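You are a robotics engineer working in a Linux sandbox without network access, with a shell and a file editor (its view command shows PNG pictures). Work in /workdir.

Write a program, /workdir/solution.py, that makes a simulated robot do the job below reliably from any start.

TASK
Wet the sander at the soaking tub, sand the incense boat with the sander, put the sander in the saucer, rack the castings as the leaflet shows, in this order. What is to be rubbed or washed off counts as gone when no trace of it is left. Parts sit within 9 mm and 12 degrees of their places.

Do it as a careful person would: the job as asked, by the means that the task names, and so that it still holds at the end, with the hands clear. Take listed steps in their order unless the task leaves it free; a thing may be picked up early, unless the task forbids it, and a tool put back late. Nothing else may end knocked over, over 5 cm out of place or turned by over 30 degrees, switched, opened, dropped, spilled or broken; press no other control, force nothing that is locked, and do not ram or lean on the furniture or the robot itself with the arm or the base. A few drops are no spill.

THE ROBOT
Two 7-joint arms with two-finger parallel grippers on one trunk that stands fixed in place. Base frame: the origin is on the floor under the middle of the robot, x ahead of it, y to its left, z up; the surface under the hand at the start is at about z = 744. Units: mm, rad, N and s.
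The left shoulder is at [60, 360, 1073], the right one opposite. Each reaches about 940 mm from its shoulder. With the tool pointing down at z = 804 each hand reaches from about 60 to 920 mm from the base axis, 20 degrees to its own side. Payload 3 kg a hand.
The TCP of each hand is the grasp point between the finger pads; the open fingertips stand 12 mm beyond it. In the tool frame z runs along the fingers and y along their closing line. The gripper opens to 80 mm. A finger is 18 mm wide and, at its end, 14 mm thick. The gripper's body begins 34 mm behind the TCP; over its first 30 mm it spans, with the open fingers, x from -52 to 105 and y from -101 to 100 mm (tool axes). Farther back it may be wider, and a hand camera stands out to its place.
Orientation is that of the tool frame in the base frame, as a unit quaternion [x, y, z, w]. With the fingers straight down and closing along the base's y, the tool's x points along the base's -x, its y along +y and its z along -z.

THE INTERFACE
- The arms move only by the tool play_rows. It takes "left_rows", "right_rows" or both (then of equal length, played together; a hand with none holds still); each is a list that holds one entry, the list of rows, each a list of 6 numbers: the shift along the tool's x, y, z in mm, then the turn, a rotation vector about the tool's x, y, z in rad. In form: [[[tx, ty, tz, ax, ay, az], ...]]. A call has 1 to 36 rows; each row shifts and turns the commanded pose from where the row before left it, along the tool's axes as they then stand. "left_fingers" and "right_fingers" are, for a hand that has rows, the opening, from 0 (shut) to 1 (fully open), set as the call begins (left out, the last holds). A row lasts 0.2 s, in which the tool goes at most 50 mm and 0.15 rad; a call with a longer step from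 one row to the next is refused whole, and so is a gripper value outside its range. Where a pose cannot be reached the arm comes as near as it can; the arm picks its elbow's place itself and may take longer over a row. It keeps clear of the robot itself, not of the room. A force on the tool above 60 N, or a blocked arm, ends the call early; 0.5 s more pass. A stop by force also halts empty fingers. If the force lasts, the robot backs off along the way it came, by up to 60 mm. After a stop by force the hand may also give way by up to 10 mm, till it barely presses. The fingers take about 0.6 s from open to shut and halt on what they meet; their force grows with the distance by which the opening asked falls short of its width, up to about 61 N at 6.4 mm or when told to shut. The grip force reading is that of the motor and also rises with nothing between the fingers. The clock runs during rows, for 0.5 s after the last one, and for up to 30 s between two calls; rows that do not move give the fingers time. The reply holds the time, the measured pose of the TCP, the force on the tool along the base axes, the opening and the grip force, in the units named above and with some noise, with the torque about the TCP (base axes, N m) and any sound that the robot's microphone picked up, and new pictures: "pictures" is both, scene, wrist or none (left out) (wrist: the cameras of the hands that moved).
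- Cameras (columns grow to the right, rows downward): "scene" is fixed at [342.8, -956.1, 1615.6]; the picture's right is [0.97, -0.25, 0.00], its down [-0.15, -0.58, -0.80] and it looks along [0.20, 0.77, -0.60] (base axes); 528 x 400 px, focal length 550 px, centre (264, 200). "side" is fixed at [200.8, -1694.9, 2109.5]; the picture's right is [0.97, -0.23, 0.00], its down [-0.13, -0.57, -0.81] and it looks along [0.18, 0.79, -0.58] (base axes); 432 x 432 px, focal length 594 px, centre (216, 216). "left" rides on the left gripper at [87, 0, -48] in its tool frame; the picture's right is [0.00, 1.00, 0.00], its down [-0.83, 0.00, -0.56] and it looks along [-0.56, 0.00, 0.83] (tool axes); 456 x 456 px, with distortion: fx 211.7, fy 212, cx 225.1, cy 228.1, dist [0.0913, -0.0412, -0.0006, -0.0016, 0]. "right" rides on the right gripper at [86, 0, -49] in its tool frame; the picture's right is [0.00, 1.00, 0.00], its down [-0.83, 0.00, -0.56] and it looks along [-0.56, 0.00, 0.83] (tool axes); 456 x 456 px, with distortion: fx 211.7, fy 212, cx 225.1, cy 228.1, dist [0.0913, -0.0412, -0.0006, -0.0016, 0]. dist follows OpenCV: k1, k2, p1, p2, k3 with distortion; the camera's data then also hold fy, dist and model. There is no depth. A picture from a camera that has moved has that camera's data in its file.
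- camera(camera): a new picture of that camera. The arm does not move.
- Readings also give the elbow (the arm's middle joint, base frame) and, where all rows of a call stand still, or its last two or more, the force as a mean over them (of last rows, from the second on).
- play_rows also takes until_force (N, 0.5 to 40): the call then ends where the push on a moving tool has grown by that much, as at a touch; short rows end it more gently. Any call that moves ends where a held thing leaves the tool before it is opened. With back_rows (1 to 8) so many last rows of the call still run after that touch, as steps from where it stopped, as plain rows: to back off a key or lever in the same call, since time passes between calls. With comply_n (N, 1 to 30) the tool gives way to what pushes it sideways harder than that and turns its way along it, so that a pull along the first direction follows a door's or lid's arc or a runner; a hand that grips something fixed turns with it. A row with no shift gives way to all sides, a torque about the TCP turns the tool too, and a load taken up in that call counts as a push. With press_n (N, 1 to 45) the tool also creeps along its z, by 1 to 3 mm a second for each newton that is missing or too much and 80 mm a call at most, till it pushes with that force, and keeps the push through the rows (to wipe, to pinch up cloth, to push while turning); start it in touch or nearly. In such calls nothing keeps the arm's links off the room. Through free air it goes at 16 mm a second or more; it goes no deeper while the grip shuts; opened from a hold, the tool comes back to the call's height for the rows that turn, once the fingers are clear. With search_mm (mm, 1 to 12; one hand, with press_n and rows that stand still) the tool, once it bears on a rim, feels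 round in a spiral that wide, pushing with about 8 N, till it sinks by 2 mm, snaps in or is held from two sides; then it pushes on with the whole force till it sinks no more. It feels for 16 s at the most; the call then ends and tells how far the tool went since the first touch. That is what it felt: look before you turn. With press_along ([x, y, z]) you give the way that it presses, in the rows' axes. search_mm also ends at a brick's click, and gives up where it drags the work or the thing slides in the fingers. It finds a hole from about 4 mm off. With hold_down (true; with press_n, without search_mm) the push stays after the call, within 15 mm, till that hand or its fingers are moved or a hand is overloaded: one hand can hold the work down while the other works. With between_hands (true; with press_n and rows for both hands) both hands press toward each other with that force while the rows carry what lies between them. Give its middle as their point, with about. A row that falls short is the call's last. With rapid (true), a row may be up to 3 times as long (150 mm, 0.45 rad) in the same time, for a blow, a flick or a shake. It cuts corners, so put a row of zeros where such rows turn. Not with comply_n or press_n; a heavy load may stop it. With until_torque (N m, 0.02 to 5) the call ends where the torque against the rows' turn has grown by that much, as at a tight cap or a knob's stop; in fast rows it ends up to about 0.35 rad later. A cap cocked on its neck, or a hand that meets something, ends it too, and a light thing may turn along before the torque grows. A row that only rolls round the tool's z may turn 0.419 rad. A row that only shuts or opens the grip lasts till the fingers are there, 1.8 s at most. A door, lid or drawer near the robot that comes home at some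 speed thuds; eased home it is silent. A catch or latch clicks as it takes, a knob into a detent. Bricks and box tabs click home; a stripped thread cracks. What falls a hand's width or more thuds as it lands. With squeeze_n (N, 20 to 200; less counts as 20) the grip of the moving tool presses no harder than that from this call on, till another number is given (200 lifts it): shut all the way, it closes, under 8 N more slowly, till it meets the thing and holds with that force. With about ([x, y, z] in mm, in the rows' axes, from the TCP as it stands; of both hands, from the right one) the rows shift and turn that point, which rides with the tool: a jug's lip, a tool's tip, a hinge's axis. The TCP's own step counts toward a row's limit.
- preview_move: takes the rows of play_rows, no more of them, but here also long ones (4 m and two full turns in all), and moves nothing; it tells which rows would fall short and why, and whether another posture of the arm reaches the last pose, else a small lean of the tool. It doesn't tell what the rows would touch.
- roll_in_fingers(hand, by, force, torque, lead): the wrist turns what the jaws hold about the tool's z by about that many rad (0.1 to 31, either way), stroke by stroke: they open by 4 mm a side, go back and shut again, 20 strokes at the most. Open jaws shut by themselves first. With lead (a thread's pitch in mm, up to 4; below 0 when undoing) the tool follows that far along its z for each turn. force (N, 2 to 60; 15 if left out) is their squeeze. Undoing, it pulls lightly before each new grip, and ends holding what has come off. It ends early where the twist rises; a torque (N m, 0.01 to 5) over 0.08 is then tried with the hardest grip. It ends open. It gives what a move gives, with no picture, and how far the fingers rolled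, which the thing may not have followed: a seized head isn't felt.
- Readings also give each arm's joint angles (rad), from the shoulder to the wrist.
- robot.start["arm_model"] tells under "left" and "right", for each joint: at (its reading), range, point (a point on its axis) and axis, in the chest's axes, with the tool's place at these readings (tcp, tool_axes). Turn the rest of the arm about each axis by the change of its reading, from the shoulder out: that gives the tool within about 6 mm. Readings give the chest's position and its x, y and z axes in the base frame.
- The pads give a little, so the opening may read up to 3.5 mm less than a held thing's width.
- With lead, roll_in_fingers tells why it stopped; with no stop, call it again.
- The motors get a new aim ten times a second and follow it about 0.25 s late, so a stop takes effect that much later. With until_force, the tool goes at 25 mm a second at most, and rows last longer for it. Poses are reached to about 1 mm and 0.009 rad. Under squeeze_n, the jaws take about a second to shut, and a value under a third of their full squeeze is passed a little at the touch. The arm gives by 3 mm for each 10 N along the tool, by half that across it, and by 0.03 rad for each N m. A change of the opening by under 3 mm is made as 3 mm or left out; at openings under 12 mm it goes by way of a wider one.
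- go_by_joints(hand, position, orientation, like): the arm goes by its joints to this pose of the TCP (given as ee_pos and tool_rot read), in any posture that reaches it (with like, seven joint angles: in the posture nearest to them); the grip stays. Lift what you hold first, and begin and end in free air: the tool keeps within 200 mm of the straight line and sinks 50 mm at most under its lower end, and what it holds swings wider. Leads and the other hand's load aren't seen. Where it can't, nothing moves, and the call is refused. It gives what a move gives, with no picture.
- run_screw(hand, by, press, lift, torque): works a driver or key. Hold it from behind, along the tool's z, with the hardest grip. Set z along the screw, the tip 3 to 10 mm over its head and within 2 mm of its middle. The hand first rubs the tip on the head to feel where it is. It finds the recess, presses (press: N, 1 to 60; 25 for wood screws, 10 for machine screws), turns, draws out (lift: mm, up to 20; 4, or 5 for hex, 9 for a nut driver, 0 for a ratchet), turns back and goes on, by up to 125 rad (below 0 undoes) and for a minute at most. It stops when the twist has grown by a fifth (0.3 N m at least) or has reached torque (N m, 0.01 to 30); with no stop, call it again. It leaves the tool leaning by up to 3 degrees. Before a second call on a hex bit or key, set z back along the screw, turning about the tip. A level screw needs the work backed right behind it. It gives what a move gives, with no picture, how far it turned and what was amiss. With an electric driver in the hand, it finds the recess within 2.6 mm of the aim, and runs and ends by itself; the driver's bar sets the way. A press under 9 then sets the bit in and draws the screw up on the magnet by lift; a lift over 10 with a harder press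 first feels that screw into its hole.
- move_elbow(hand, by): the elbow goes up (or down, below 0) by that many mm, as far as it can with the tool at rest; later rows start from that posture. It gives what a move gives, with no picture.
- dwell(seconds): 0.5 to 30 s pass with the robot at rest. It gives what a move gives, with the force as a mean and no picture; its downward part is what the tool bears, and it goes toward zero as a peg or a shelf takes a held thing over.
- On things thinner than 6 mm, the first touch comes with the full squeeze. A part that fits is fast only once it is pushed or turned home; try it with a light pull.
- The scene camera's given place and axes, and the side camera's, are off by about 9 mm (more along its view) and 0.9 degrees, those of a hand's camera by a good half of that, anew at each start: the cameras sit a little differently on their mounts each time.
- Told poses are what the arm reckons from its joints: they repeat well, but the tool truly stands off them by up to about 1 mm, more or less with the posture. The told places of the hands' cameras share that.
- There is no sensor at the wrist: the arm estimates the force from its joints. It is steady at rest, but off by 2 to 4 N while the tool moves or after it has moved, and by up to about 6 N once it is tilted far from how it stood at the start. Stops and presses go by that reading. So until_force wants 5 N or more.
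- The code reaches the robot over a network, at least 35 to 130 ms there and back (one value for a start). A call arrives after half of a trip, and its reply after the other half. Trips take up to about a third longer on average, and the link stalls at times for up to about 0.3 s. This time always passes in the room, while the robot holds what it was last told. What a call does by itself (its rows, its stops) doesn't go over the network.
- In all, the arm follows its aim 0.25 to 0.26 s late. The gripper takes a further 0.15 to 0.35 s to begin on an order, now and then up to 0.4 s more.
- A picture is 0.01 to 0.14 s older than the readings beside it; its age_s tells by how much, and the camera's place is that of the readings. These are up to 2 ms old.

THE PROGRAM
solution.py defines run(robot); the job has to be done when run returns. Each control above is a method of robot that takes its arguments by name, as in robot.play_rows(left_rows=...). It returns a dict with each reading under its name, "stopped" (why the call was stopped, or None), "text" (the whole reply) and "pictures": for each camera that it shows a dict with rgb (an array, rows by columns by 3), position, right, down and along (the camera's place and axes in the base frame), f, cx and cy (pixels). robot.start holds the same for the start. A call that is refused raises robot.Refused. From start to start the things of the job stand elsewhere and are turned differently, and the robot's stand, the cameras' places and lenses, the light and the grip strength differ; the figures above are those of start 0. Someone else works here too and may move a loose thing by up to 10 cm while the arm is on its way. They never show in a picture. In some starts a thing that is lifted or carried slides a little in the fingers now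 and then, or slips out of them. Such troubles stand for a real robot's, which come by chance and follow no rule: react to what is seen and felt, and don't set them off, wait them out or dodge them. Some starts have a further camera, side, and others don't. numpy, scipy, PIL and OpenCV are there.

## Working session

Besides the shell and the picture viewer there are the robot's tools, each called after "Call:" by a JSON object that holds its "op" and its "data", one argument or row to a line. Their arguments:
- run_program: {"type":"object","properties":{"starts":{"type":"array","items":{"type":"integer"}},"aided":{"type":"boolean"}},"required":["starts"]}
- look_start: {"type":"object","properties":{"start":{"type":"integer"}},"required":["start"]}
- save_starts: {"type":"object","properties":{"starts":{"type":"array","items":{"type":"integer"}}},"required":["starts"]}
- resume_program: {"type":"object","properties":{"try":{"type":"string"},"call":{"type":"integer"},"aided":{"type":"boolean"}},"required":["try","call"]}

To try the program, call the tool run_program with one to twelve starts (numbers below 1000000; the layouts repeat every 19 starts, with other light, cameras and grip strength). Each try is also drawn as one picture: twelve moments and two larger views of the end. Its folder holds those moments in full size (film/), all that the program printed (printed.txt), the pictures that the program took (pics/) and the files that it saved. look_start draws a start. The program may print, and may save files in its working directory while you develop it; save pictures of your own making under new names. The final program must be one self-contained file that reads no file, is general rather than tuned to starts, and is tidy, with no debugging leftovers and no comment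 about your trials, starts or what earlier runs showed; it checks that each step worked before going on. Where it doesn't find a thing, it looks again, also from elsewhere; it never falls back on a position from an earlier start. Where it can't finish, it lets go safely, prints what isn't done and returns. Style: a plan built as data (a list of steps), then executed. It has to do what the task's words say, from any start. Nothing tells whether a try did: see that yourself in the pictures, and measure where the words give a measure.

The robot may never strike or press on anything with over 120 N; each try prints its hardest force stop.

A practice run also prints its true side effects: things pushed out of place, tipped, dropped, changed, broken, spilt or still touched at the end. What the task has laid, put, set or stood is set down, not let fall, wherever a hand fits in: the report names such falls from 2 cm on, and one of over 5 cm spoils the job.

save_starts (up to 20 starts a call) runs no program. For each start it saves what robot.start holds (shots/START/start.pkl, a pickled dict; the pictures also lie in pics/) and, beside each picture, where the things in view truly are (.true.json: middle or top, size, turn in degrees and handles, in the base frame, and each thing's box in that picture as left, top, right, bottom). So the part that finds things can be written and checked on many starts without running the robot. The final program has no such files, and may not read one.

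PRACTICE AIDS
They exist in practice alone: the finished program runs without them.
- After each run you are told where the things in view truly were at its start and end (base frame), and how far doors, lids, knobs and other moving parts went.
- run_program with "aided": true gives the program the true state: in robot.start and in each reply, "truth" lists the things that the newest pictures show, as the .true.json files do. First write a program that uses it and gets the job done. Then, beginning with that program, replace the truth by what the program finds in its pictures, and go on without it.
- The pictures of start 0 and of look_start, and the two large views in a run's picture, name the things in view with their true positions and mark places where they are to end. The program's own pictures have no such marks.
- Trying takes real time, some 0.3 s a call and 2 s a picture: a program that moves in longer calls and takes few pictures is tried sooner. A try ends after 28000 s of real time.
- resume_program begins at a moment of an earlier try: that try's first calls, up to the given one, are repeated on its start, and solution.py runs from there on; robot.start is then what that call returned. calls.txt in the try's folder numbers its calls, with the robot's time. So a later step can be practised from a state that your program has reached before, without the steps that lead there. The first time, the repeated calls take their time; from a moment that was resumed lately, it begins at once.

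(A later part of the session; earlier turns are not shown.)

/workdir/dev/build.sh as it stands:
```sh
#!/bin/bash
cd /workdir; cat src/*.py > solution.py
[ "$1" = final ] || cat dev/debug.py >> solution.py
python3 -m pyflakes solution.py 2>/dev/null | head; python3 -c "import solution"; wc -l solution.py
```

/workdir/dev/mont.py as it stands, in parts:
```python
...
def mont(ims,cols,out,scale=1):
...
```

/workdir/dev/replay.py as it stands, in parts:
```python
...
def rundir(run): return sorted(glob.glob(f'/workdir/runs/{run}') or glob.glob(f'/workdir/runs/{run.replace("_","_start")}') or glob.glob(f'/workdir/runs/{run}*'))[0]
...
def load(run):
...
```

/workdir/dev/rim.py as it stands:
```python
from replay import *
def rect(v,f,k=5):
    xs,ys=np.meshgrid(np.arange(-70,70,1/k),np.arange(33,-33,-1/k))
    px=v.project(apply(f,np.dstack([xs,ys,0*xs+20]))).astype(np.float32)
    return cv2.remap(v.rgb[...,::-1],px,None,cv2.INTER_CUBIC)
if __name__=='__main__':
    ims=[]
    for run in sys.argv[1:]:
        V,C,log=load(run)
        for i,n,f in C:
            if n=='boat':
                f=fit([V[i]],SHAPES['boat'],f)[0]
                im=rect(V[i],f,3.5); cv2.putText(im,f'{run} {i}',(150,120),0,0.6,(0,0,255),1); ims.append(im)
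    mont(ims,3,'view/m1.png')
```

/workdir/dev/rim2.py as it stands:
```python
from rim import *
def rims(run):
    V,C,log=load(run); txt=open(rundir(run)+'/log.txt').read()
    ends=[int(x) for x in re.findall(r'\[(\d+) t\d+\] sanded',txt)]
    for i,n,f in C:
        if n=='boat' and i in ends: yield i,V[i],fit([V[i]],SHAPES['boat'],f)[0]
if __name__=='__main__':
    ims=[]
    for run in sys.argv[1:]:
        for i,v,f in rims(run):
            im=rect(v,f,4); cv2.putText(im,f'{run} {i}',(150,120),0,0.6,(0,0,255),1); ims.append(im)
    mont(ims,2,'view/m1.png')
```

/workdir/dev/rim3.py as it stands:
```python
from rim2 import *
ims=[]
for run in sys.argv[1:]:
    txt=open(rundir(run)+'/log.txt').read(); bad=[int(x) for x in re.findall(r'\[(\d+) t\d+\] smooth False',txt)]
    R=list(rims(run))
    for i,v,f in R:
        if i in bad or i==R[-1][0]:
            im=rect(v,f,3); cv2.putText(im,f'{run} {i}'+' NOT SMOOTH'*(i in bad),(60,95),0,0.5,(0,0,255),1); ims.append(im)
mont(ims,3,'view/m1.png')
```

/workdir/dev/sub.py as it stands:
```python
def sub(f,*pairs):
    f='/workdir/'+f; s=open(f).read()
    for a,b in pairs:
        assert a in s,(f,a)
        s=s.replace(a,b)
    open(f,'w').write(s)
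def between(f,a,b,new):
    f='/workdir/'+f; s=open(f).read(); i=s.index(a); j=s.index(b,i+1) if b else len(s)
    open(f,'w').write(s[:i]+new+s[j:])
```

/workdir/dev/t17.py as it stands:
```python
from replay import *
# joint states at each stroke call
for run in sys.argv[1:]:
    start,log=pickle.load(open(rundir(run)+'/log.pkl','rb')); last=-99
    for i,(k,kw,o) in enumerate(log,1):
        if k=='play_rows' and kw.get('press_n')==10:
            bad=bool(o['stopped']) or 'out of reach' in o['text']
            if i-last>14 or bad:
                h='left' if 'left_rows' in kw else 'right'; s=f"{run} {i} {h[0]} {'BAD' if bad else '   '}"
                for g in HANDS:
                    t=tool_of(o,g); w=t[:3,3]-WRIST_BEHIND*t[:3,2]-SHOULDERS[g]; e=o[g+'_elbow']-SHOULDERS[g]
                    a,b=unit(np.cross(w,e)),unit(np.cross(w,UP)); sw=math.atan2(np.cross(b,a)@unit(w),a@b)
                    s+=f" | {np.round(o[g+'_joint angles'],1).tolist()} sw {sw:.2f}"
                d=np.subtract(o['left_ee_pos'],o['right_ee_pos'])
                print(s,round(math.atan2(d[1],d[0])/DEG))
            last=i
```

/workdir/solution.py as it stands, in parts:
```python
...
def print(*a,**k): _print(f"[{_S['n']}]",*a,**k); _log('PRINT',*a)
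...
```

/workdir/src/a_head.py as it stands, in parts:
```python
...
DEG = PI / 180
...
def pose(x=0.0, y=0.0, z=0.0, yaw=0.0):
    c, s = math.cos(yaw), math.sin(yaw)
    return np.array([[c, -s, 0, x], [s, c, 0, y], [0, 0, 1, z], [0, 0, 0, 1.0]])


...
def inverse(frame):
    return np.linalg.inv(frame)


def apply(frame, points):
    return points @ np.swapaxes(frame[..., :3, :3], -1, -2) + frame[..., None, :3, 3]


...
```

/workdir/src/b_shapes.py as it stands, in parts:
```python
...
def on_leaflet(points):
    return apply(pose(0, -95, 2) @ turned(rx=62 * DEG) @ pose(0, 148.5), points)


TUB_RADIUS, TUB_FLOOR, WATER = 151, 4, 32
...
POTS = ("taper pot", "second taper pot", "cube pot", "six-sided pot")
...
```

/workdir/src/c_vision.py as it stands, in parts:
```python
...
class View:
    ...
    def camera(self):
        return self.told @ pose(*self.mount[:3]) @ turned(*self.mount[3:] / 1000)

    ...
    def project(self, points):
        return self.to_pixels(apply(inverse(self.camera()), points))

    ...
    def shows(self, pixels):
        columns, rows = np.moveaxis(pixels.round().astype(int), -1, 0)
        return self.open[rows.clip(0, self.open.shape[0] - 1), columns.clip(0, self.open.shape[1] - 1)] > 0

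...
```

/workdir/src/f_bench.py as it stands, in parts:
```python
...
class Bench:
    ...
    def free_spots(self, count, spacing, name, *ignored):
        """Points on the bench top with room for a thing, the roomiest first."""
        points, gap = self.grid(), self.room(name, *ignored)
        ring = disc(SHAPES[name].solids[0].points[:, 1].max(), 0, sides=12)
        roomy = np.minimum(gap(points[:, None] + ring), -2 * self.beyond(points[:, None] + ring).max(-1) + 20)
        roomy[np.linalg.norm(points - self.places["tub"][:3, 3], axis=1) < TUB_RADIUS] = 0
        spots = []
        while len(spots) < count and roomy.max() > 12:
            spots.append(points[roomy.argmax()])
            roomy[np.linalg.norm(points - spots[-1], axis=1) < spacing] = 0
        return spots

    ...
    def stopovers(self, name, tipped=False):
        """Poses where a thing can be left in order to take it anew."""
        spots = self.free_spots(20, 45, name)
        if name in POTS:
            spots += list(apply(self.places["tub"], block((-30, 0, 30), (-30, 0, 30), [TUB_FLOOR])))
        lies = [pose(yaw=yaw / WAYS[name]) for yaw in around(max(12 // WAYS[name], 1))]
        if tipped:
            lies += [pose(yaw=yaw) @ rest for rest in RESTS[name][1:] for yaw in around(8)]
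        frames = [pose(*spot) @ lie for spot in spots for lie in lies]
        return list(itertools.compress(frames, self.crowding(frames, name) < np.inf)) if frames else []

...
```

View /workdir/view/m1.png

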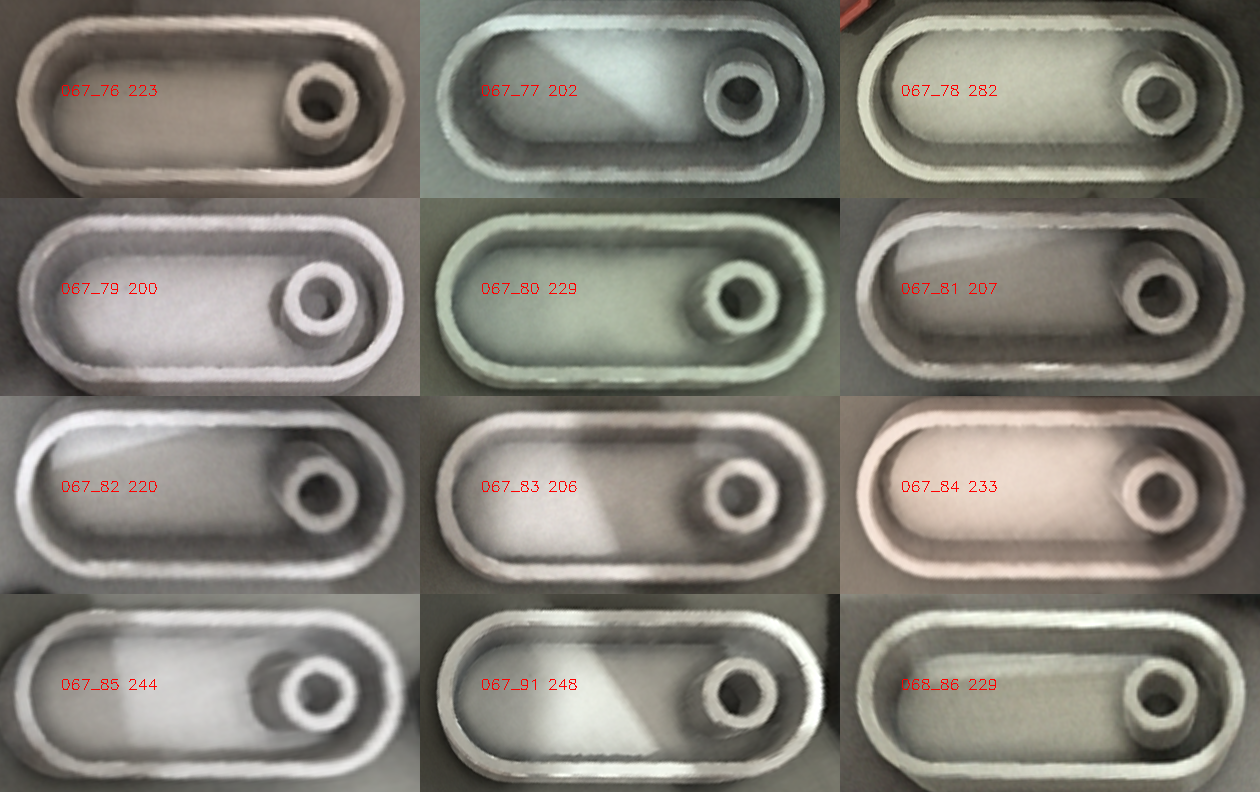

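Call:
{"op": "run_program", "data": {
  "starts": [87,88,89,90,92,93,94,95,96,97,98,99]
}}

```text
start 87: the program ran to its end; ended at 859 s after 339 calls; force stops 0; side effects: none; picture: runs/069_start87/film.png
truly, at the start (base frame, mm): sander middle [508.0, -144.0, 762.0], turned 38.0 degrees; soaking tub middle [613.0, 164.0, 783.0], turned 87.0 degrees; incense boat middle [685.0, -87.0, 752.0], turned 162.0 degrees; saucer top [508.0, -269.0, 745.0], turned 96.0 degrees; peg drainer middle [664.0, -338.0, 778.0], turned 89.0 degrees; taper pot middle [672.0, 110.0, 780.0], turned 87.0 degrees; taper pot middle [667.0, 223.0, 780.0], turned 87.0 degrees; cube pot middle [554.0, 218.0, 768.0], turned 87.0 degrees; six-sided pot middle [559.0, 105.0, 773.0], turned 87.0 degrees; saucer middle [508.0, -269.0, 750.0], turned -84.0 degrees; liner flask middle [630.0, -587.0, 796.0], turned -92.0 degrees; drainer leaflet middle [914.0, -129.0, 874.0], turned -96.0 degrees
truly, at the end (base frame, mm): sander middle [508.0, -268.0, 766.0], turned 97.0 degrees; soaking tub middle [613.0, 164.0, 783.0], turned 87.0 degrees; incense boat middle [706.0, -384.0, 765.0], turned 88.0 degrees; saucer top [508.0, -269.0, 745.0], turned 96.0 degrees; peg drainer middle [664.0, -338.0, 778.0], turned 89.0 degrees; taper pot middle [619.0, -248.0, 794.0], turned 8.0 degrees; taper pot middle [616.0, -425.0, 794.0], turned -83.0 degrees; cube pot middle [622.0, -336.0, 782.0], turned -1.0 degrees; six-sided pot middle [708.0, -251.0, 787.0], turned 28.0 degrees; saucer middle [508.0, -269.0, 750.0], turned -84.0 degrees
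[339] The job is done.

start 88: the program ran to its end; ended at 1062 s after 451 calls; force stops 0; side effects: none; picture: runs/069_start88/film.png
truly, at the start (base frame, mm): sander middle [565.0, 59.0, 763.0], turned 154.0 degrees; soaking tub middle [577.0, 409.0, 784.0], turned 105.0 degrees; incense boat middle [683.0, 198.0, 753.0], turned 0.0 degrees; saucer top [589.0, -70.0, 746.0], turned 91.0 degrees; peg drainer middle [783.0, -74.0, 779.0], turned -84.0 degrees; taper pot middle [650.0, 375.0, 781.0], turned 105.0 degrees; taper pot middle [611.0, 481.0, 781.0], turned 105.0 degrees; cube pot middle [505.0, 443.0, 769.0], turned 105.0 degrees; six-sided pot middle [543.0, 336.0, 774.0], turned 105.0 degrees; saucer middle [589.0, -70.0, 751.0], turned -89.0 degrees; liner flask middle [797.0, -318.0, 797.0], turned -75.0 degrees
truly, at the end (base frame, mm): sander middle [589.0, -69.0, 767.0], turned 91.0 degrees; soaking tub middle [577.0, 409.0, 784.0], turned 105.0 degrees; incense boat middle [738.0, -34.0, 766.0], turned -84.0 degrees; saucer top [589.0, -70.0, 746.0], turned 91.0 degrees; peg drainer middle [783.0, -74.0, 779.0], turned -84.0 degrees; taper pot middle [839.0, -156.0, 795.0], turned 99.0 degrees; taper pot middle [821.0, 19.0, 795.0], turned 42.0 degrees; cube pot middle [829.0, -69.0, 783.0], turned -84.0 degrees; six-sided pot middle [751.0, -166.0, 788.0], turned 97.0 degrees
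[151] sand the incense boat: the right hand fell short: stopped in row 5 (right hand): the held thing left the tool; the commanded pose is now the measured one
[451] The job is done.

start 89: the program ran to its end; ended at 1085 s after 427 calls; force stops 0; side effects: none; picture: runs/069_start89/film.png
truly, at the start (base frame, mm): sander middle [532.0, -185.0, 759.0], turned 79.0 degrees; soaking tub middle [661.0, 46.0, 781.0], turned 82.0 degrees; incense boat middle [656.0, -191.0, 749.0], turned 163.0 degrees; saucer top [471.0, -323.0, 743.0], turned -109.0 degrees; peg drainer middle [612.0, -432.0, 775.0], turned -101.0 degrees; taper pot middle [714.0, -13.0, 777.0], turned 82.0 degrees; taper pot middle [720.0, 100.0, 777.0], turned 82.0 degrees; cube pot middle [607.0, 105.0, 765.0], turned 82.0 degrees; six-sided pot middle [601.0, -8.0, 770.0], turned 82.0 degrees; saucer middle [471.0, -323.0, 747.0], turned 71.0 degrees; liner flask middle [561.0, -698.0, 793.0], turned -100.0 degrees
truly, at the end (base frame, mm): sander middle [472.0, -324.0, 763.0], turned 72.0 degrees; soaking tub middle [661.0, 46.0, 781.0], turned 82.0 degrees; incense boat middle [580.0, -379.0, 762.0], turned -102.0 degrees; saucer top [471.0, -323.0, 743.0], turned -109.0 degrees; peg drainer middle [612.0, -432.0, 775.0], turned -101.0 degrees; taper pot middle [642.0, -527.0, 791.0], turned -22.0 degrees; taper pot middle [676.0, -356.0, 791.0], turned 83.0 degrees; cube pot middle [664.0, -442.0, 779.0], turned -11.0 degrees; six-sided pot middle [554.0, -510.0, 784.0], turned 18.0 degrees; saucer middle [471.0, -323.0, 747.0], turned 71.0 degrees
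[154] sand the incense boat: the left hand fell short: stopped in row 30 (left hand): the held thing left the tool; the commanded pose is now the measured one
[294] rack a taper pot: the right hand fell short: stopped in row 7 (right hand): the held thing left the tool; the commanded pose is now the measured one
[427] The job is done.

start 90: the program ran to its end; ended at 949 s after 386 calls; force stops 0; side effects: none; picture: runs/069_start90/film.png
truly, at the start (base frame, mm): sander middle [486.0, 26.0, 759.0], turned 109.0 degrees; soaking tub middle [548.0, 253.0, 781.0], turned 103.0 degrees; incense boat middle [621.0, -10.0, 749.0], turned -119.0 degrees; saucer top [495.0, -107.0, 743.0], turned -59.0 degrees; peg drainer middle [677.0, -253.0, 775.0], turned 12.0 degrees; taper pot middle [619.0, 217.0, 777.0], turned 103.0 degrees; taper pot middle [584.0, 325.0, 777.0], turned 103.0 degrees; cube pot middle [476.0, 289.0, 765.0], turned 103.0 degrees; six-sided pot middle [512.0, 182.0, 770.0], turned 103.0 degrees; drainer leaflet middle [856.0, 106.0, 872.0], turned -77.0 degrees; saucer middle [495.0, -107.0, 747.0], turned 121.0 degrees; liner flask middle [697.0, -440.0, 793.0], turned -77.0 degrees
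truly, at the end (base frame, mm): sander middle [496.0, -108.0, 763.0], turned 121.0 degrees; soaking tub middle [548.0, 253.0, 781.0], turned 103.0 degrees; incense boat middle [642.0, -302.0, 762.0], turned 12.0 degrees; saucer top [495.0, -107.0, 743.0], turned -59.0 degrees; peg drainer middle [677.0, -253.0, 775.0], turned 12.0 degrees; taper pot middle [754.0, -188.0, 791.0], turned 82.0 degrees; taper pot middle [581.0, -225.0, 791.0], turned 52.0 degrees; cube pot middle [668.0, -206.0, 779.0], turned -78.0 degrees; six-sided pot middle [771.0, -275.0, 784.0], turned 132.0 degrees
[386] The job is done.

start 92: the program ran to its end; ended at 927 s after 364 calls; force stops 0; side effects: none; picture: runs/069_start92/film.png
truly, at the start (base frame, mm): sander middle [609.0, -61.0, 762.0], turned 35.0 degrees; soaking tub middle [621.0, 194.0, 783.0], turned 94.0 degrees; incense boat middle [788.0, -33.0, 752.0], turned -73.0 degrees; saucer top [546.0, -244.0, 745.0], turned 99.0 degrees; peg drainer middle [733.0, -296.0, 778.0], turned -99.0 degrees; taper pot middle [686.0, 147.0, 780.0], turned 94.0 degrees; taper pot middle [667.0, 259.0, 780.0], turned 94.0 degrees; cube pot middle [556.0, 241.0, 768.0], turned 94.0 degrees; six-sided pot middle [574.0, 129.0, 773.0], turned 94.0 degrees; saucer middle [546.0, -244.0, 750.0], turned -81.0 degrees
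truly, at the end (base frame, mm): sander middle [546.0, -244.0, 766.0], turned 99.0 degrees; soaking tub middle [621.0, 194.0, 783.0], turned 94.0 degrees; incense boat middle [700.0, -243.0, 765.0], turned -100.0 degrees; saucer top [547.0, -245.0, 745.0], turned 99.0 degrees; peg drainer middle [733.0, -296.0, 778.0], turned -99.0 degrees; taper pot middle [763.0, -388.0, 794.0], turned 70.0 degrees; taper pot middle [796.0, -217.0, 794.0], turned 70.0 degrees; cube pot middle [780.0, -304.0, 782.0], turned -9.0 degrees; six-sided pot middle [677.0, -376.0, 787.0], turned 20.0 degrees
[231] rack the incense boat: the right hand met something on its way down to the boat
[364] The job is done.

start 93: the program ran to its end; ended at 860 s after 335 calls; force stops 0; side effects: none; picture: runs/069_start93/film.png
truly, at the start (base frame, mm): sander middle [532.0, -105.0, 753.0], turned -92.0 degrees; soaking tub middle [570.0, 232.0, 775.0], turned 9.0 degrees; incense boat middle [647.0, -13.0, 743.0], turned -49.0 degrees; saucer top [552.0, -235.0, 737.0], turned 107.0 degrees; peg drainer middle [730.0, -267.0, 769.0], turned -73.0 degrees; taper pot middle [529.0, 163.0, 771.0], turned 9.0 degrees; taper pot middle [639.0, 191.0, 771.0], turned 9.0 degrees; cube pot middle [611.0, 301.0, 759.0], turned 9.0 degrees; six-sided pot middle [501.0, 273.0, 764.0], turned 9.0 degrees; saucer middle [552.0, -235.0, 741.0], turned -73.0 degrees; liner flask middle [732.0, -512.0, 787.0], turned -80.0 degrees
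truly, at the end (base frame, mm): sander middle [552.0, -237.0, 757.0], turned -73.0 degrees; soaking tub middle [570.0, 232.0, 775.0], turned 9.0 degrees; incense boat middle [677.0, -236.0, 756.0], turned -73.0 degrees; saucer top [553.0, -235.0, 737.0], turned 107.0 degrees; peg drainer middle [730.0, -267.0, 769.0], turned -73.0 degrees; taper pot middle [750.0, -169.0, 785.0], turned 47.0 degrees; taper pot middle [801.0, -337.0, 785.0], turned -24.0 degrees; cube pot middle [775.0, -253.0, 773.0], turned 17.0 degrees; six-sided pot middle [717.0, -363.0, 778.0], turned -133.0 degrees
[335] The job is done.

start 94: the program ran to its end; ended at 963 s after 396 calls; force stops 0; side effects: none; picture: runs/069_start94/film.png
truly, at the start (base frame, mm): sander middle [510.0, -230.0, 754.0], turned 41.0 degrees; soaking tub middle [679.0, -38.0, 775.0], turned 74.0 degrees; incense boat middle [695.0, -320.0, 744.0], turned 176.0 degrees; saucer top [481.0, -351.0, 737.0], turned 64.0 degrees; peg drainer middle [618.0, -522.0, 770.0], turned -106.0 degrees; taper pot middle [724.0, -104.0, 772.0], turned 74.0 degrees; taper pot middle [745.0, 7.0, 772.0], turned 74.0 degrees; cube pot middle [634.0, 28.0, 760.0], turned 74.0 degrees; six-sided pot middle [613.0, -83.0, 765.0], turned 74.0 degrees; saucer middle [481.0, -351.0, 742.0], turned -116.0 degrees
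truly, at the end (base frame, mm): sander middle [480.0, -353.0, 758.0], turned 65.0 degrees; soaking tub middle [679.0, -38.0, 775.0], turned 74.0 degrees; incense boat middle [592.0, -467.0, 757.0], turned -106.0 degrees; saucer top [481.0, -351.0, 737.0], turned 64.0 degrees; peg drainer middle [618.0, -522.0, 770.0], turned -106.0 degrees; taper pot middle [640.0, -619.0, 786.0], turned -11.0 degrees; taper pot middle [692.0, -447.0, 786.0], turned 80.0 degrees; cube pot middle [663.0, -534.0, 774.0], turned 74.0 degrees; six-sided pot middle [554.0, -596.0, 779.0], turned 15.0 degrees; saucer middle [481.0, -351.0, 742.0], turned -116.0 degrees
[315] rack the cube pot: the right hand fell short: stopped in row 5 (right hand): the held thing left the tool; the commanded pose is now the measured one
[396] The job is done.

start 95: the program ran to its end; ended at 1288 s after 531 calls; force stops 0; side effects: none; picture: runs/069_start95/film.png
truly, at the start (base frame, mm): sander middle [524.0, 30.0, 764.0], turned 71.0 degrees; soaking tub middle [572.0, 300.0, 786.0], turned 105.0 degrees; incense boat middle [634.0, 92.0, 754.0], turned 9.0 degrees; saucer top [539.0, -162.0, 748.0], turned 110.0 degrees; peg drainer middle [733.0, -136.0, 780.0], turned -83.0 degrees; taper pot middle [644.0, 266.0, 782.0], turned 105.0 degrees; taper pot middle [606.0, 373.0, 782.0], turned 105.0 degrees; cube pot middle [499.0, 334.0, 770.0], turned 105.0 degrees; six-sided pot middle [538.0, 228.0, 775.0], turned 105.0 degrees; saucer middle [539.0, -162.0, 752.0], turned -70.0 degrees; liner flask middle [734.0, -426.0, 798.0], turned -79.0 degrees; soap pump middle [830.0, -448.0, 806.0], turned -79.0 degrees; soap holder middle [643.0, -506.0, 756.0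], turned -79.0 degrees
truly, at the end (base frame, mm): sander middle [540.0, -161.0, 768.0], turned 110.0 degrees; soaking tub middle [572.0, 300.0, 786.0], turned 105.0 degrees; incense boat middle [682.0, -97.0, 767.0], turned -84.0 degrees; saucer top [539.0, -162.0, 748.0], turned 110.0 degrees; peg drainer middle [733.0, -136.0, 780.0], turned -83.0 degrees; taper pot middle [792.0, -220.0, 796.0], turned -129.0 degrees; taper pot middle [767.0, -44.0, 796.0], turned 43.0 degrees; cube pot middle [779.0, -130.0, 784.0], turned -83.0 degrees; six-sided pot middle [703.0, -229.0, 789.0], turned 37.0 degrees
[337] rack the other taper pot: the right hand fell short: stopped in row 9 (right hand): the held thing left the tool; the commanded pose is now the measured one
[363] rack the other taper pot: the right hand fell short: stopped in row 13 (right hand): the held thing left the tool; the commanded pose is now the measured one
[531] The job is done.

start 96: the program ran to its end; ended at 925 s after 371 calls; force stops 0; side effects: none; picture: runs/069_start96/film.png
truly, at the start (base frame, mm): sander middle [493.0, -41.0, 764.0], turned 56.0 degrees; soaking tub middle [569.0, 205.0, 786.0], turned 92.0 degrees; incense boat middle [624.0, -93.0, 754.0], turned -26.0 degrees; saucer top [479.0, -272.0, 748.0], turned 89.0 degrees; peg drainer middle [668.0, -370.0, 780.0], turned 2.0 degrees; taper pot middle [632.0, 155.0, 782.0], turned 92.0 degrees; taper pot middle [619.0, 267.0, 782.0], turned 92.0 degrees; cube pot middle [507.0, 254.0, 770.0], turned 92.0 degrees; six-sided pot middle [520.0, 142.0, 775.0], turned 92.0 degrees; saucer middle [479.0, -272.0, 752.0], turned -91.0 degrees; liner flask middle [616.0, -552.0, 798.0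], turned -88.0 degrees
truly, at the end (base frame, mm): sander middle [480.0, -272.0, 768.0], turned 88.0 degrees; soaking tub middle [569.0, 205.0, 786.0], turned 92.0 degrees; incense boat middle [625.0, -414.0, 767.0], turned 2.0 degrees; saucer top [479.0, -272.0, 748.0], turned 89.0 degrees; peg drainer middle [668.0, -370.0, 780.0], turned 2.0 degrees; taper pot middle [581.0, -325.0, 796.0], turned -13.0 degrees; taper pot middle [755.0, -320.0, 796.0], turned 89.0 degrees; cube pot middle [667.0, -322.0, 784.0], turned -89.0 degrees; six-sided pot middle [759.0, -409.0, 789.0], turned 122.0 degrees; saucer middle [479.0, -272.0, 752.0], turned -91.0 degrees; soap holder middle [513.0, -615.0, 756.0], turned -88.0 degrees
[371] The job is done.

start 97: the program ran to its end; ended at 945 s after 386 calls; force stops 0; side effects: none; picture: runs/069_start97/film.png
truly, at the start (base frame, mm): sander middle [552.0, 19.0, 766.0], turned 152.0 degrees; soaking tub middle [626.0, 256.0, 787.0], turned 100.0 degrees; incense boat middle [762.0, 40.0, 756.0], turned -122.0 degrees; saucer top [561.0, -114.0, 749.0], turned -97.0 degrees; peg drainer middle [760.0, -237.0, 782.0], turned -88.0 degrees; taper pot middle [695.0, 215.0, 784.0], turned 100.0 degrees; taper pot middle [666.0, 325.0, 784.0], turned 100.0 degrees; cube pot middle [557.0, 297.0, 772.0], turned 100.0 degrees; six-sided pot middle [585.0, 187.0, 777.0], turned 100.0 degrees; saucer middle [561.0, -114.0, 754.0], turned 83.0 degrees; liner flask middle [776.0, -487.0, 800.0], turned -80.0 degrees
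truly, at the end (base frame, mm): sander middle [562.0, -113.0, 770.0], turned -97.0 degrees; soaking tub middle [626.0, 256.0, 787.0], turned 100.0 degrees; incense boat middle [717.0, -193.0, 769.0], turned -89.0 degrees; saucer top [561.0, -114.0, 749.0], turned -97.0 degrees; peg drainer middle [760.0, -237.0, 782.0], turned -88.0 degrees; taper pot middle [810.0, -321.0, 798.0], turned 43.0 degrees; taper pot middle [805.0, -148.0, 798.0], turned 81.0 degrees; cube pot middle [807.0, -236.0, 786.0], turned -88.0 degrees; six-sided pot middle [722.0, -328.0, 791.0], turned 31.0 degrees
[386] The job is done.

start 98: the program ran to its end; ended at 1026 s after 411 calls; force stops 0; side effects: none; picture: runs/069_start98/film.png
truly, at the start (base frame, mm): sander middle [635.0, -33.0, 751.0], turned 174.0 degrees; soaking tub middle [730.0, 203.0, 773.0], turned 99.0 degrees; incense boat middle [807.0, -54.0, 741.0], turned 34.0 degrees; saucer top [646.0, -235.0, 735.0], turned 86.0 degrees; peg drainer middle [833.0, -339.0, 767.0], turned -91.0 degrees; taper pot middle [799.0, 162.0, 769.0], turned 99.0 degrees; taper pot middle [772.0, 271.0, 769.0], turned 99.0 degrees; cube pot middle [662.0, 244.0, 757.0], turned 99.0 degrees; six-sided pot middle [689.0, 134.0, 762.0], turned 99.0 degrees; saucer middle [646.0, -235.0, 739.0], turned -94.0 degrees; liner flask middle [789.0, -564.0, 785.0], turned -86.0 degrees
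truly, at the end (base frame, mm): sander middle [646.0, -235.0, 755.0], turned 86.0 degrees; soaking tub middle [730.0, 203.0, 773.0], turned 99.0 degrees; incense boat middle [793.0, -293.0, 754.0], turned -91.0 degrees; saucer top [647.0, -235.0, 735.0], turned 86.0 degrees; peg drainer middle [833.0, -339.0, 767.0], turned -91.0 degrees; taper pot middle [879.0, -427.0, 783.0], turned 101.0 degrees; taper pot middle [885.0, -250.0, 783.0], turned 63.0 degrees; cube pot middle [880.0, -339.0, 771.0], turned 90.0 degrees; six-sided pot middle [790.0, -427.0, 776.0], turned 28.0 degrees
[411] The job is done.

start 99: the program ran to its end; ended at 1007 s after 409 calls; force stops 0; side effects: none; picture: runs/069_start99/film.png
truly, at the start (base frame, mm): sander middle [488.0, -177.0, 765.0], turned -151.0 degrees; soaking tub middle [616.0, 29.0, 786.0], turned 80.0 degrees; incense boat middle [610.0, -226.0, 755.0], turned 136.0 degrees; saucer top [379.0, -380.0, 748.0], turned 85.0 degrees; peg drainer middle [580.0, -460.0, 781.0], turned -107.0 degrees; taper pot middle [667.0, -33.0, 783.0], turned 80.0 degrees; taper pot middle [677.0, 80.0, 783.0], turned 80.0 degrees; cube pot middle [565.0, 90.0, 771.0], turned 80.0 degrees; six-sided pot middle [555.0, -23.0, 776.0], turned 80.0 degrees; liner flask middle [472.0, -688.0, 799.0], turned -102.0 degrees; soap pump middle [552.0, -745.0, 807.0], turned -102.0 degrees; saucer middle [379.0, -380.0, 753.0], turned -95.0 degrees
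truly, at the end (base frame, mm): sander middle [380.0, -382.0, 769.0], turned -96.0 degrees; soaking tub middle [616.0, 29.0, 786.0], turned 80.0 degrees; incense boat middle [555.0, -405.0, 768.0], turned -108.0 degrees; saucer top [379.0, -380.0, 748.0], turned 85.0 degrees; peg drainer middle [580.0, -460.0, 781.0], turned -107.0 degrees; taper pot middle [599.0, -557.0, 797.0], turned 53.0 degrees; taper pot middle [652.0, -390.0, 797.0], turned 72.0 degrees; cube pot middle [624.0, -474.0, 785.0], turned -17.0 degrees; six-sided pot middle [513.0, -531.0, 790.0], turned 132.0 degrees; saucer middle [379.0, -380.0, 753.0], turned -95.0 degrees; liner flask middle [472.0, -688.0, 799.0], turned -102.0 degrees
[82] sand the incense boat: the left hand did not close on the boat as it should
[409] The job is done.
```

```bash
cd /workdir; export OMP_NUM_THREADS=1 OPENBLAS_NUM_THREADS=1; R="87 88 89 90 92 93 94 95 96 97 98 99"; for r in $R; do echo == $r parked-loaded $(grep -c 'waits.*T180' runs/069_start$r/log.txt) $(grep -E 'REFUSED|smooth False|confirm .* False|other arm' runs/069_start$r/log.txt | cut -c1-60); done; cd dev; python3 t17.py $(for r in $R; do echo 069_$r; done) | cut -c1-140; cd ..; python3 dev/rim3.py $(for r in $R; do echo 069_$r; done) && echo ok
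```

```text
== 87 parked-loaded 0
== 88 parked-loaded 0
== 89 parked-loaded 0
== 90 parked-loaded 1
== 92 parked-loaded 0
== 93 parked-loaded 0
== 94 parked-loaded 0
== 95 parked-loaded 1
== 96 parked-loaded 0
== 97 parked-loaded 0
== 98 parked-loaded 0
== 99 parked-loaded 0
069_87 93 l     | [0.7, 0.8, -0.1, 1.7, 0.4, 0.4, -0.8] sw 0.14 | [0.1, 1.0, 0.2, 1.4, 0.4, 0.9, -2.1] sw 0.10 127
069_87 168 l     | [0.4, 0.8, 0.2, 1.7, 0.0, 0.4, -0.6] sw -0.11 | [0.1, 1.0, 0.2, 1.4, 0.3, 0.9, -2.1] sw 0.13 127
069_88 92 l     | [-0.1, 0.9, 0.4, 1.5, -0.1, 0.9, -1.9] sw -0.29 | [0.5, 1.1, 0.2, 1.4, 0.2, 0.3, -0.7] sw 0.13 66
069_88 217 l     | [-0.1, 0.9, 0.4, 1.5, -0.1, 0.9, -1.9] sw -0.34 | [0.5, 1.1, 0.2, 1.4, 0.1, 0.3, -0.6] sw 0.14 66
069_89 117 r     | [0.8, 0.9, 0.0, 1.6, -0.8, 0.2, 1.0] sw -0.17 | [-0.2, 0.7, 0.4, 1.9, -0.1, 0.8, -2.4] sw 0.27 157
069_89 225 r     | [0.7, 0.9, 0.1, 1.6, -0.9, 0.2, 1.1] sw -0.24 | [-0.3, 0.7, 0.5, 1.9, -0.2, 0.8, -2.3] sw 0.32 157
069_90 88 r     | [0.4, 0.9, 0.1, 1.6, 0.6, 0.5, -1.7] sw 0.01 | [-0.1, 0.8, 0.4, 1.7, -0.2, 0.6, -1.2] sw 0.35 98
069_90 188 r     | [0.4, 0.9, 0.1, 1.6, 0.7, 0.5, -1.7] sw 0.03 | [-0.1, 0.8, 0.5, 1.7, -0.2, 0.6, -1.2] sw 0.39 98
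069_92 104 r     | [0.3, 1.0, 0.4, 1.4, 0.2, 0.8, -1.8] sw -0.32 | [0.0, 0.5, 0.3, 2.2, 0.1, 0.2, -0.9] sw 0.14 66
069_92 181 r     | [0.3, 1.0, 0.4, 1.4, 0.2, 0.8, -1.8] sw -0.30 | [0.0, 0.6, 0.3, 2.2, 0.1, 0.2, -0.9] sw 0.15 67
069_93 88 r     | [0.2, 1.0, 0.4, 1.5, 0.2, 0.7, -1.8] sw -0.29 | [0.2, 0.6, 0.2, 2.2, 0.1, 0.2, -0.8] sw 0.11 68
069_93 163 r     | [0.2, 1.0, 0.4, 1.5, 0.2, 0.7, -1.8] sw -0.29 | [0.1, 0.6, 0.3, 2.2, -0.1, 0.2, -0.7] sw 0.18 67
069_94 91 r     | [1.0, 1.2, -0.1, 1.2, -0.2, 0.4, 0.6] sw 0.04 | [-0.3, 0.7, 0.3, 1.8, -0.1, 0.9, -2.5] sw 0.25 157
069_94 208 r     | [1.1, 1.2, -0.3, 1.2, 0.1, 0.4, 0.4] sw 0.31 | [-0.3, 0.7, 0.3, 1.8, -0.1, 0.8, -2.5] sw 0.23 156
069_95 131 r     | [0.3, 0.8, 0.1, 1.8, 0.6, 0.7, -2.1] sw -0.03 | [0.2, 0.6, 0.3, 2.2, -0.2, 0.2, -0.5] sw 0.20 68
069_95 214 r     | [0.4, 0.8, 0.1, 1.8, 0.6, 0.7, -2.1] sw -0.02 | [0.6, 0.5, 0.0, 2.2, 0.5, 0.2, -1.0] sw -0.07 66
069_96 88 r     | [0.3, 1.0, 0.4, 1.6, 0.3, 0.4, -1.3] sw -0.24 | [0.0, 0.6, 0.3, 2.0, 0.2, 0.5, -1.5] sw 0.13 97
069_96 183 r     | [0.3, 0.9, 0.4, 1.6, 0.3, 0.4, -1.3] sw -0.24 | [-0.1, 0.7, 0.4, 2.0, -0.0, 0.5, -1.4] sw 0.26 98
069_97 94 l     | [0.1, 0.7, 0.3, 2.0, 0.1, 0.4, -1.2] sw -0.20 | [0.1, 0.8, 0.4, 1.9, 0.5, 0.3, -1.6] sw 0.20 95
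069_97 187 l     | [-0.0, 0.7, 0.5, 2.0, -0.2, 0.4, -1.1] sw -0.33 | [0.1, 0.8, 0.4, 1.9, 0.5, 0.4, -1.6] sw 0.19 96
069_98 93 l     | [0.2, 1.0, 0.3, 1.4, -0.1, 0.7, -1.1] sw -0.31 | [0.2, 0.9, 0.2, 1.6, 0.5, 0.6, -1.7] sw 0.08 95
069_98 170 l     | [0.2, 1.0, 0.3, 1.4, -0.0, 0.7, -1.1] sw -0.25 | [0.1, 0.9, 0.2, 1.6, 0.5, 0.6, -1.7] sw 0.08 96
069_99 154 r     | [0.8, 1.0, 0.2, 1.6, 0.4, 0.3, -1.1] sw -0.09 | [-0.2, 0.3, 0.2, 2.6, 0.6, 0.3, -2.1] sw 0.00 96
069_99 248 r     | [0.8, 1.0, 0.2, 1.6, 0.4, 0.3, -1.1] sw -0.09 | [-0.4, 0.3, 0.4, 2.6, 0.5, 0.3, -2.0] sw 0.07 97
ok
```

View /workdir/view/m1.png

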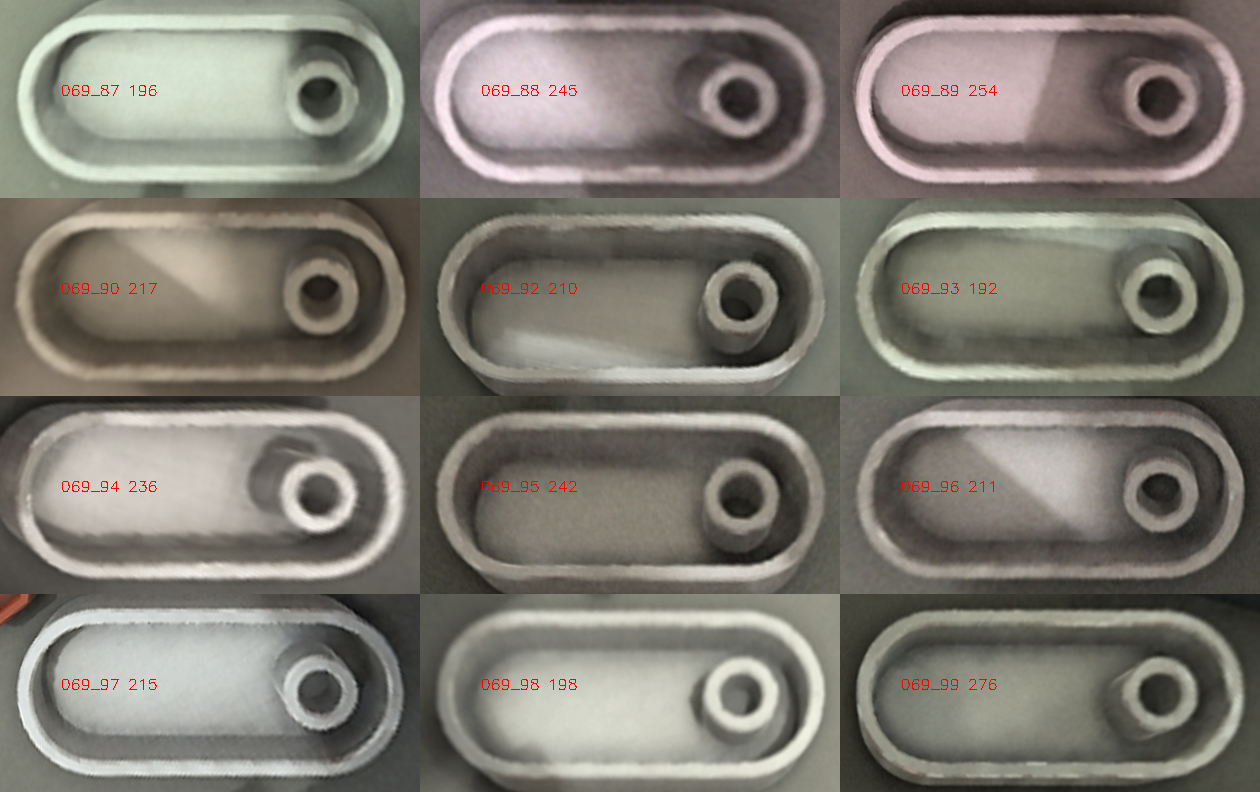

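```bash
cd /workdir; export OMP_NUM_THREADS=1 OPENBLAS_NUM_THREADS=1; cp -r src dev/src_bak_069; dev/build.sh final; awk 'length>120{print FILENAME": "FNR": "length}' solution.py; python3 - <<'E'
import ast,re,collections
src=open('solution.py').read(); tree=ast.parse(src)
words=collections.Counter(re.findall(r'[A-Za-z_][A-Za-z_0-9]*',re.sub(r'""".*?"""|#[^\n]*','',src,flags=re.S)))
names=set()
for n in ast.walk(tree):
    if isinstance(n,(ast.FunctionDef,ast.ClassDef)): names.add(n.name)
    if isinstance(n,ast.Name) and isinstance(n.ctx,ast.Store): names.add(n.id)
    if isinstance(n,ast.Attribute) and isinstance(n.ctx,ast.Store): names.add(n.attr)
    if isinstance(n,ast.alias): names.add(n.asname or n.name)
print('once:',[n for n in names if words[n]<2])
for f in ast.walk(tree):
    if isinstance(f,ast.FunctionDef):
        loads={n.id for n in ast.walk(f) if isinstance(n,ast.Name) and isinstance(n.ctx,ast.Load)}
        st={n.id for n in ast.walk(f) if isinstance(n,ast.Name) and isinstance(n.ctx,ast.Store)}|{a.arg for a in f.args.args}
        if st-loads-{'_','self'}: print(f.name,st-loads-{'_','self'})
E
grep -n '#' solution.py; grep -n -E 'open\(|pickle|truth|sleep|print' solution.py; cat dev/rim2.py dev/replay.py | head -80
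```

```text
1849 solution.py
once: []
31:# ---------------------------------------------------------------- poses
85:# ---------------------------------------------------------------- shapes
87:# How the inside of an outline differs from its outside: lighter, redder, yellower.
219:# ---------------------------------------------------------------- pictures
312:# ---------------------------------------------------------------- outlines in pictures
525:# ---------------------------------------------------------------- arms
713:# ---------------------------------------------------------------- grasps
715:# `tool` is the tool's pose in the thing's frame; `risk` is the cost of each mm that it is carried so.
787:# How many ways round a thing can be turned that come to the same, for a grasp or in its seat.
790:# At the sanding station x runs along the boat, from the hand that holds it to the hand that sands.
791:# The hands lean apart to make room for their wrists.  All through a stroke the sander's face spans
792:# the boat from its middle to beyond its end, so that no edge of the sander can catch on the rim.
817:# ---------------------------------------------------------------- the bench
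1059:# ---------------------------------------------------------------- finding things
1299:# ---------------------------------------------------------------- handling
1601:# ---------------------------------------------------------------- the job
426:    """The same for a pot's mouth or the sander's print alone; middling where these face away."""
1477:            print(f"The {name} clings to a finger.")
1759:            print("Not sure: one half of the boat's rim still looks stained after repeated sanding.")
1837:            print(f"{step.words}: {trouble}")
1847:            print("Not done:", "; ".join(left.words for left in PLAN[number:-1] or PLAN[-1:]))
1849:    print("The job is done.")
from rim import *
def rims(run):
    V,C,log=load(run); txt=open(rundir(run)+'/log.txt').read()
    ends=[int(x) for x in re.findall(r'\[(\d+) t\d+\] sanded',txt)]
    for i,n,f in C:
        if n=='boat' and i in ends: yield i,V[i],fit([V[i]],SHAPES['boat'],f)[0]
if __name__=='__main__':
    ims=[]
    for run in sys.argv[1:]:
        for i,v,f in rims(run):
            im=rect(v,f,4); cv2.putText(im,f'{run} {i}',(150,120),0,0.6,(0,0,255),1); ims.append(im)
    mont(ims,2,'view/m1.png')
import sys,pickle,io,contextlib
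sys.path.insert(0,'/workdir/dev')
from lib import *
import json,re,os
def rundir(run): return sorted(glob.glob(f'/workdir/runs/{run}') or glob.glob(f'/workdir/runs/{run.replace("_","_start")}') or glob.glob(f'/workdir/runs/{run}*'))[0]
def picfile(d,i):
    ns=[int(l.split()[0]) for l in open(d+'/calls.txt') if l.strip().endswith('camera')]
    return [f for f in sorted(glob.glob(d+'/pics/*.png'),key=lambda f:int(f.split('/')[-1].split('_')[0])) if '/000_' not in f][ns.index(i)]
def picture(d,i):
    f=picfile(d,i); p=json.load(open(f[:-3]+'json')); p['rgb']=np.ascontiguousarray(cv2.imread(f)[...,::-1]); return p
class Lazy(dict):
    def __init__(s,mk): s.mk=mk
    def __missing__(s,i): s[i]=s.mk(i); return s[i]
def load(run):
    d=rundir(run); txt=open(d+'/log.txt' if os.path.exists(d+'/log.txt') else d+'/printed.txt').read()
    start,log=pickle.load(open(d+'/log.pkl','rb')) if os.path.exists(d+'/log.pkl') else (None,None)
    m=re.findall(r'mounts \[(.*?)\] \[(.*?)\]',txt)[-1]
    M={'right':np.array(m[0].split(),float),'left':np.array(m[1].split(),float)}
    def mk(i):
        h=picfile(d,i).split('_')[-1][:-4]; p=picture(d,i)
        if log:
            last=[o for k,kw,o in log[:i] if 'left_ee_pos' in o][-1]; v=View(p,M[h],tool_of(last,h),last[h+'_gripper_width']); v.truth=log[i-1][2].get('truth',[])
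        else:
            v=View(p,M[h],np.eye(4),80); v.tool=v.told@inverse(np.array([[0,-.826,-.563,87],[1,0,0,0],[0,-.563,.826,-48],[0,0,0,1]])); v.remasked()
        v.hand=h; return v
    C=[(int(a),n,pose(float(x),float(y),float(z),float(w)*DEG)) for a,n,x,y,z,w in re.findall(r'\[(\d+) t\d+\]\s+confirm (.*?) True \((.*?),(.*?),(.*?),(.*?)\)',txt)]
    return Lazy(mk),C,log
def calls(run,a,b):
    start,log=pickle.load(open(rundir(run)+'/log.pkl','rb'))
    for i,(k,kw,out) in enumerate(log,1):
        if a<=i<=b:
            if k!='play_rows': print(i,k,kw); continue
            h='left' if 'left_rows' in kw else 'right'
            print(i,h[0],len(kw[h+'_rows'][0]),{x[-7:]:np.round(y,2).tolist() for x,y in kw.items() if 'rows' not in x and 'along' not in x},out['t'],out[h+'_ee_pos'],out[h+'_force'],out[h+'_gripper_width'],(out['stopped'] or '')[:90],[l.split('arm can: ')[-1][:260] for l in out['text'].split('\n') if not l.startswith(('left_','right_','left joints','right joints','chest','t:','stopped','done'))] or '',out[h+'_joint angles'] if 'reach' in out['text'] else '')
if __name__=='__main__': calls(sys.argv[1],int(sys.argv[2]),int(sys.argv[3]))
```

```bash
cd /workdir; export OMP_NUM_THREADS=1 OPENBLAS_NUM_THREADS=1; python3 - <<'E'
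import sys; sys.path.insert(0,'dev')
from sub import sub
sub('src/f_bench.py',('''        roomy[np.linalg.norm(points - self.places["tub"][:3, 3], axis=1) < TUB_RADIUS] = 0
''','''        if "tub" in self.places:
            roomy[np.linalg.norm(points - self.places["tub"][:3, 3], axis=1) < TUB_RADIUS] = 0
'''),('''        if name in POTS:
            spots +=''','''        if name in POTS and "tub" in self.places:
            spots +='''))
E
dev/build.sh final; cat > dev/t31.py <<'E'
from replay import *
ims=[]
for run in sys.argv[1:]:
    V,C,log=load(run); txt=open(rundir(run)+'/log.txt').read()
    x,y,z,w=map(float,re.findall(r'leafl\((.*?),(.*?),(.*?),(.*?)\)',txt)[-1]); f=pose(x,y,z,w*DEG)
    u,v=np.meshgrid(np.arange(-210,210,1.0),np.arange(148,-149,-1.0))
    P=apply(f,on_leaflet(np.c_[u.ravel(),v.ravel(),0*u.ravel()])).reshape(*u.shape,3)
    best=None
    for i,(k,kw,o) in enumerate(log,1):
        if k=='camera':
            px=V[i].project(P[::10,::10]); loc=apply(inverse(V[i].camera()),P[::10,::10].reshape(-1,3))
            s=V[i].shows(px).mean()**6*cv2.contourArea(px[[0,0,-1,-1],[0,-1,-1,0]].astype(np.float32))*(loc[:,2].min()>30)
            if best is None or s>best[0]: best=(s,i)
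    view=V[best[1]]; im=cv2.remap(view.rgb[...,::-1],view.project(P).astype(np.float32),None,cv2.INTER_CUBIC)
    cv2.putText(im,run,(330,15),0,0.5,(0,0,255),1); ims.append(im)
mont(ims,3,'view/m1.png')
E
python3 dev/t31.py $(for r in 87 88 89 90 92 93 94 95 96 97 98 99; do echo 069_$r; done) && echo ok
```

```text
1850 solution.py
ok
```

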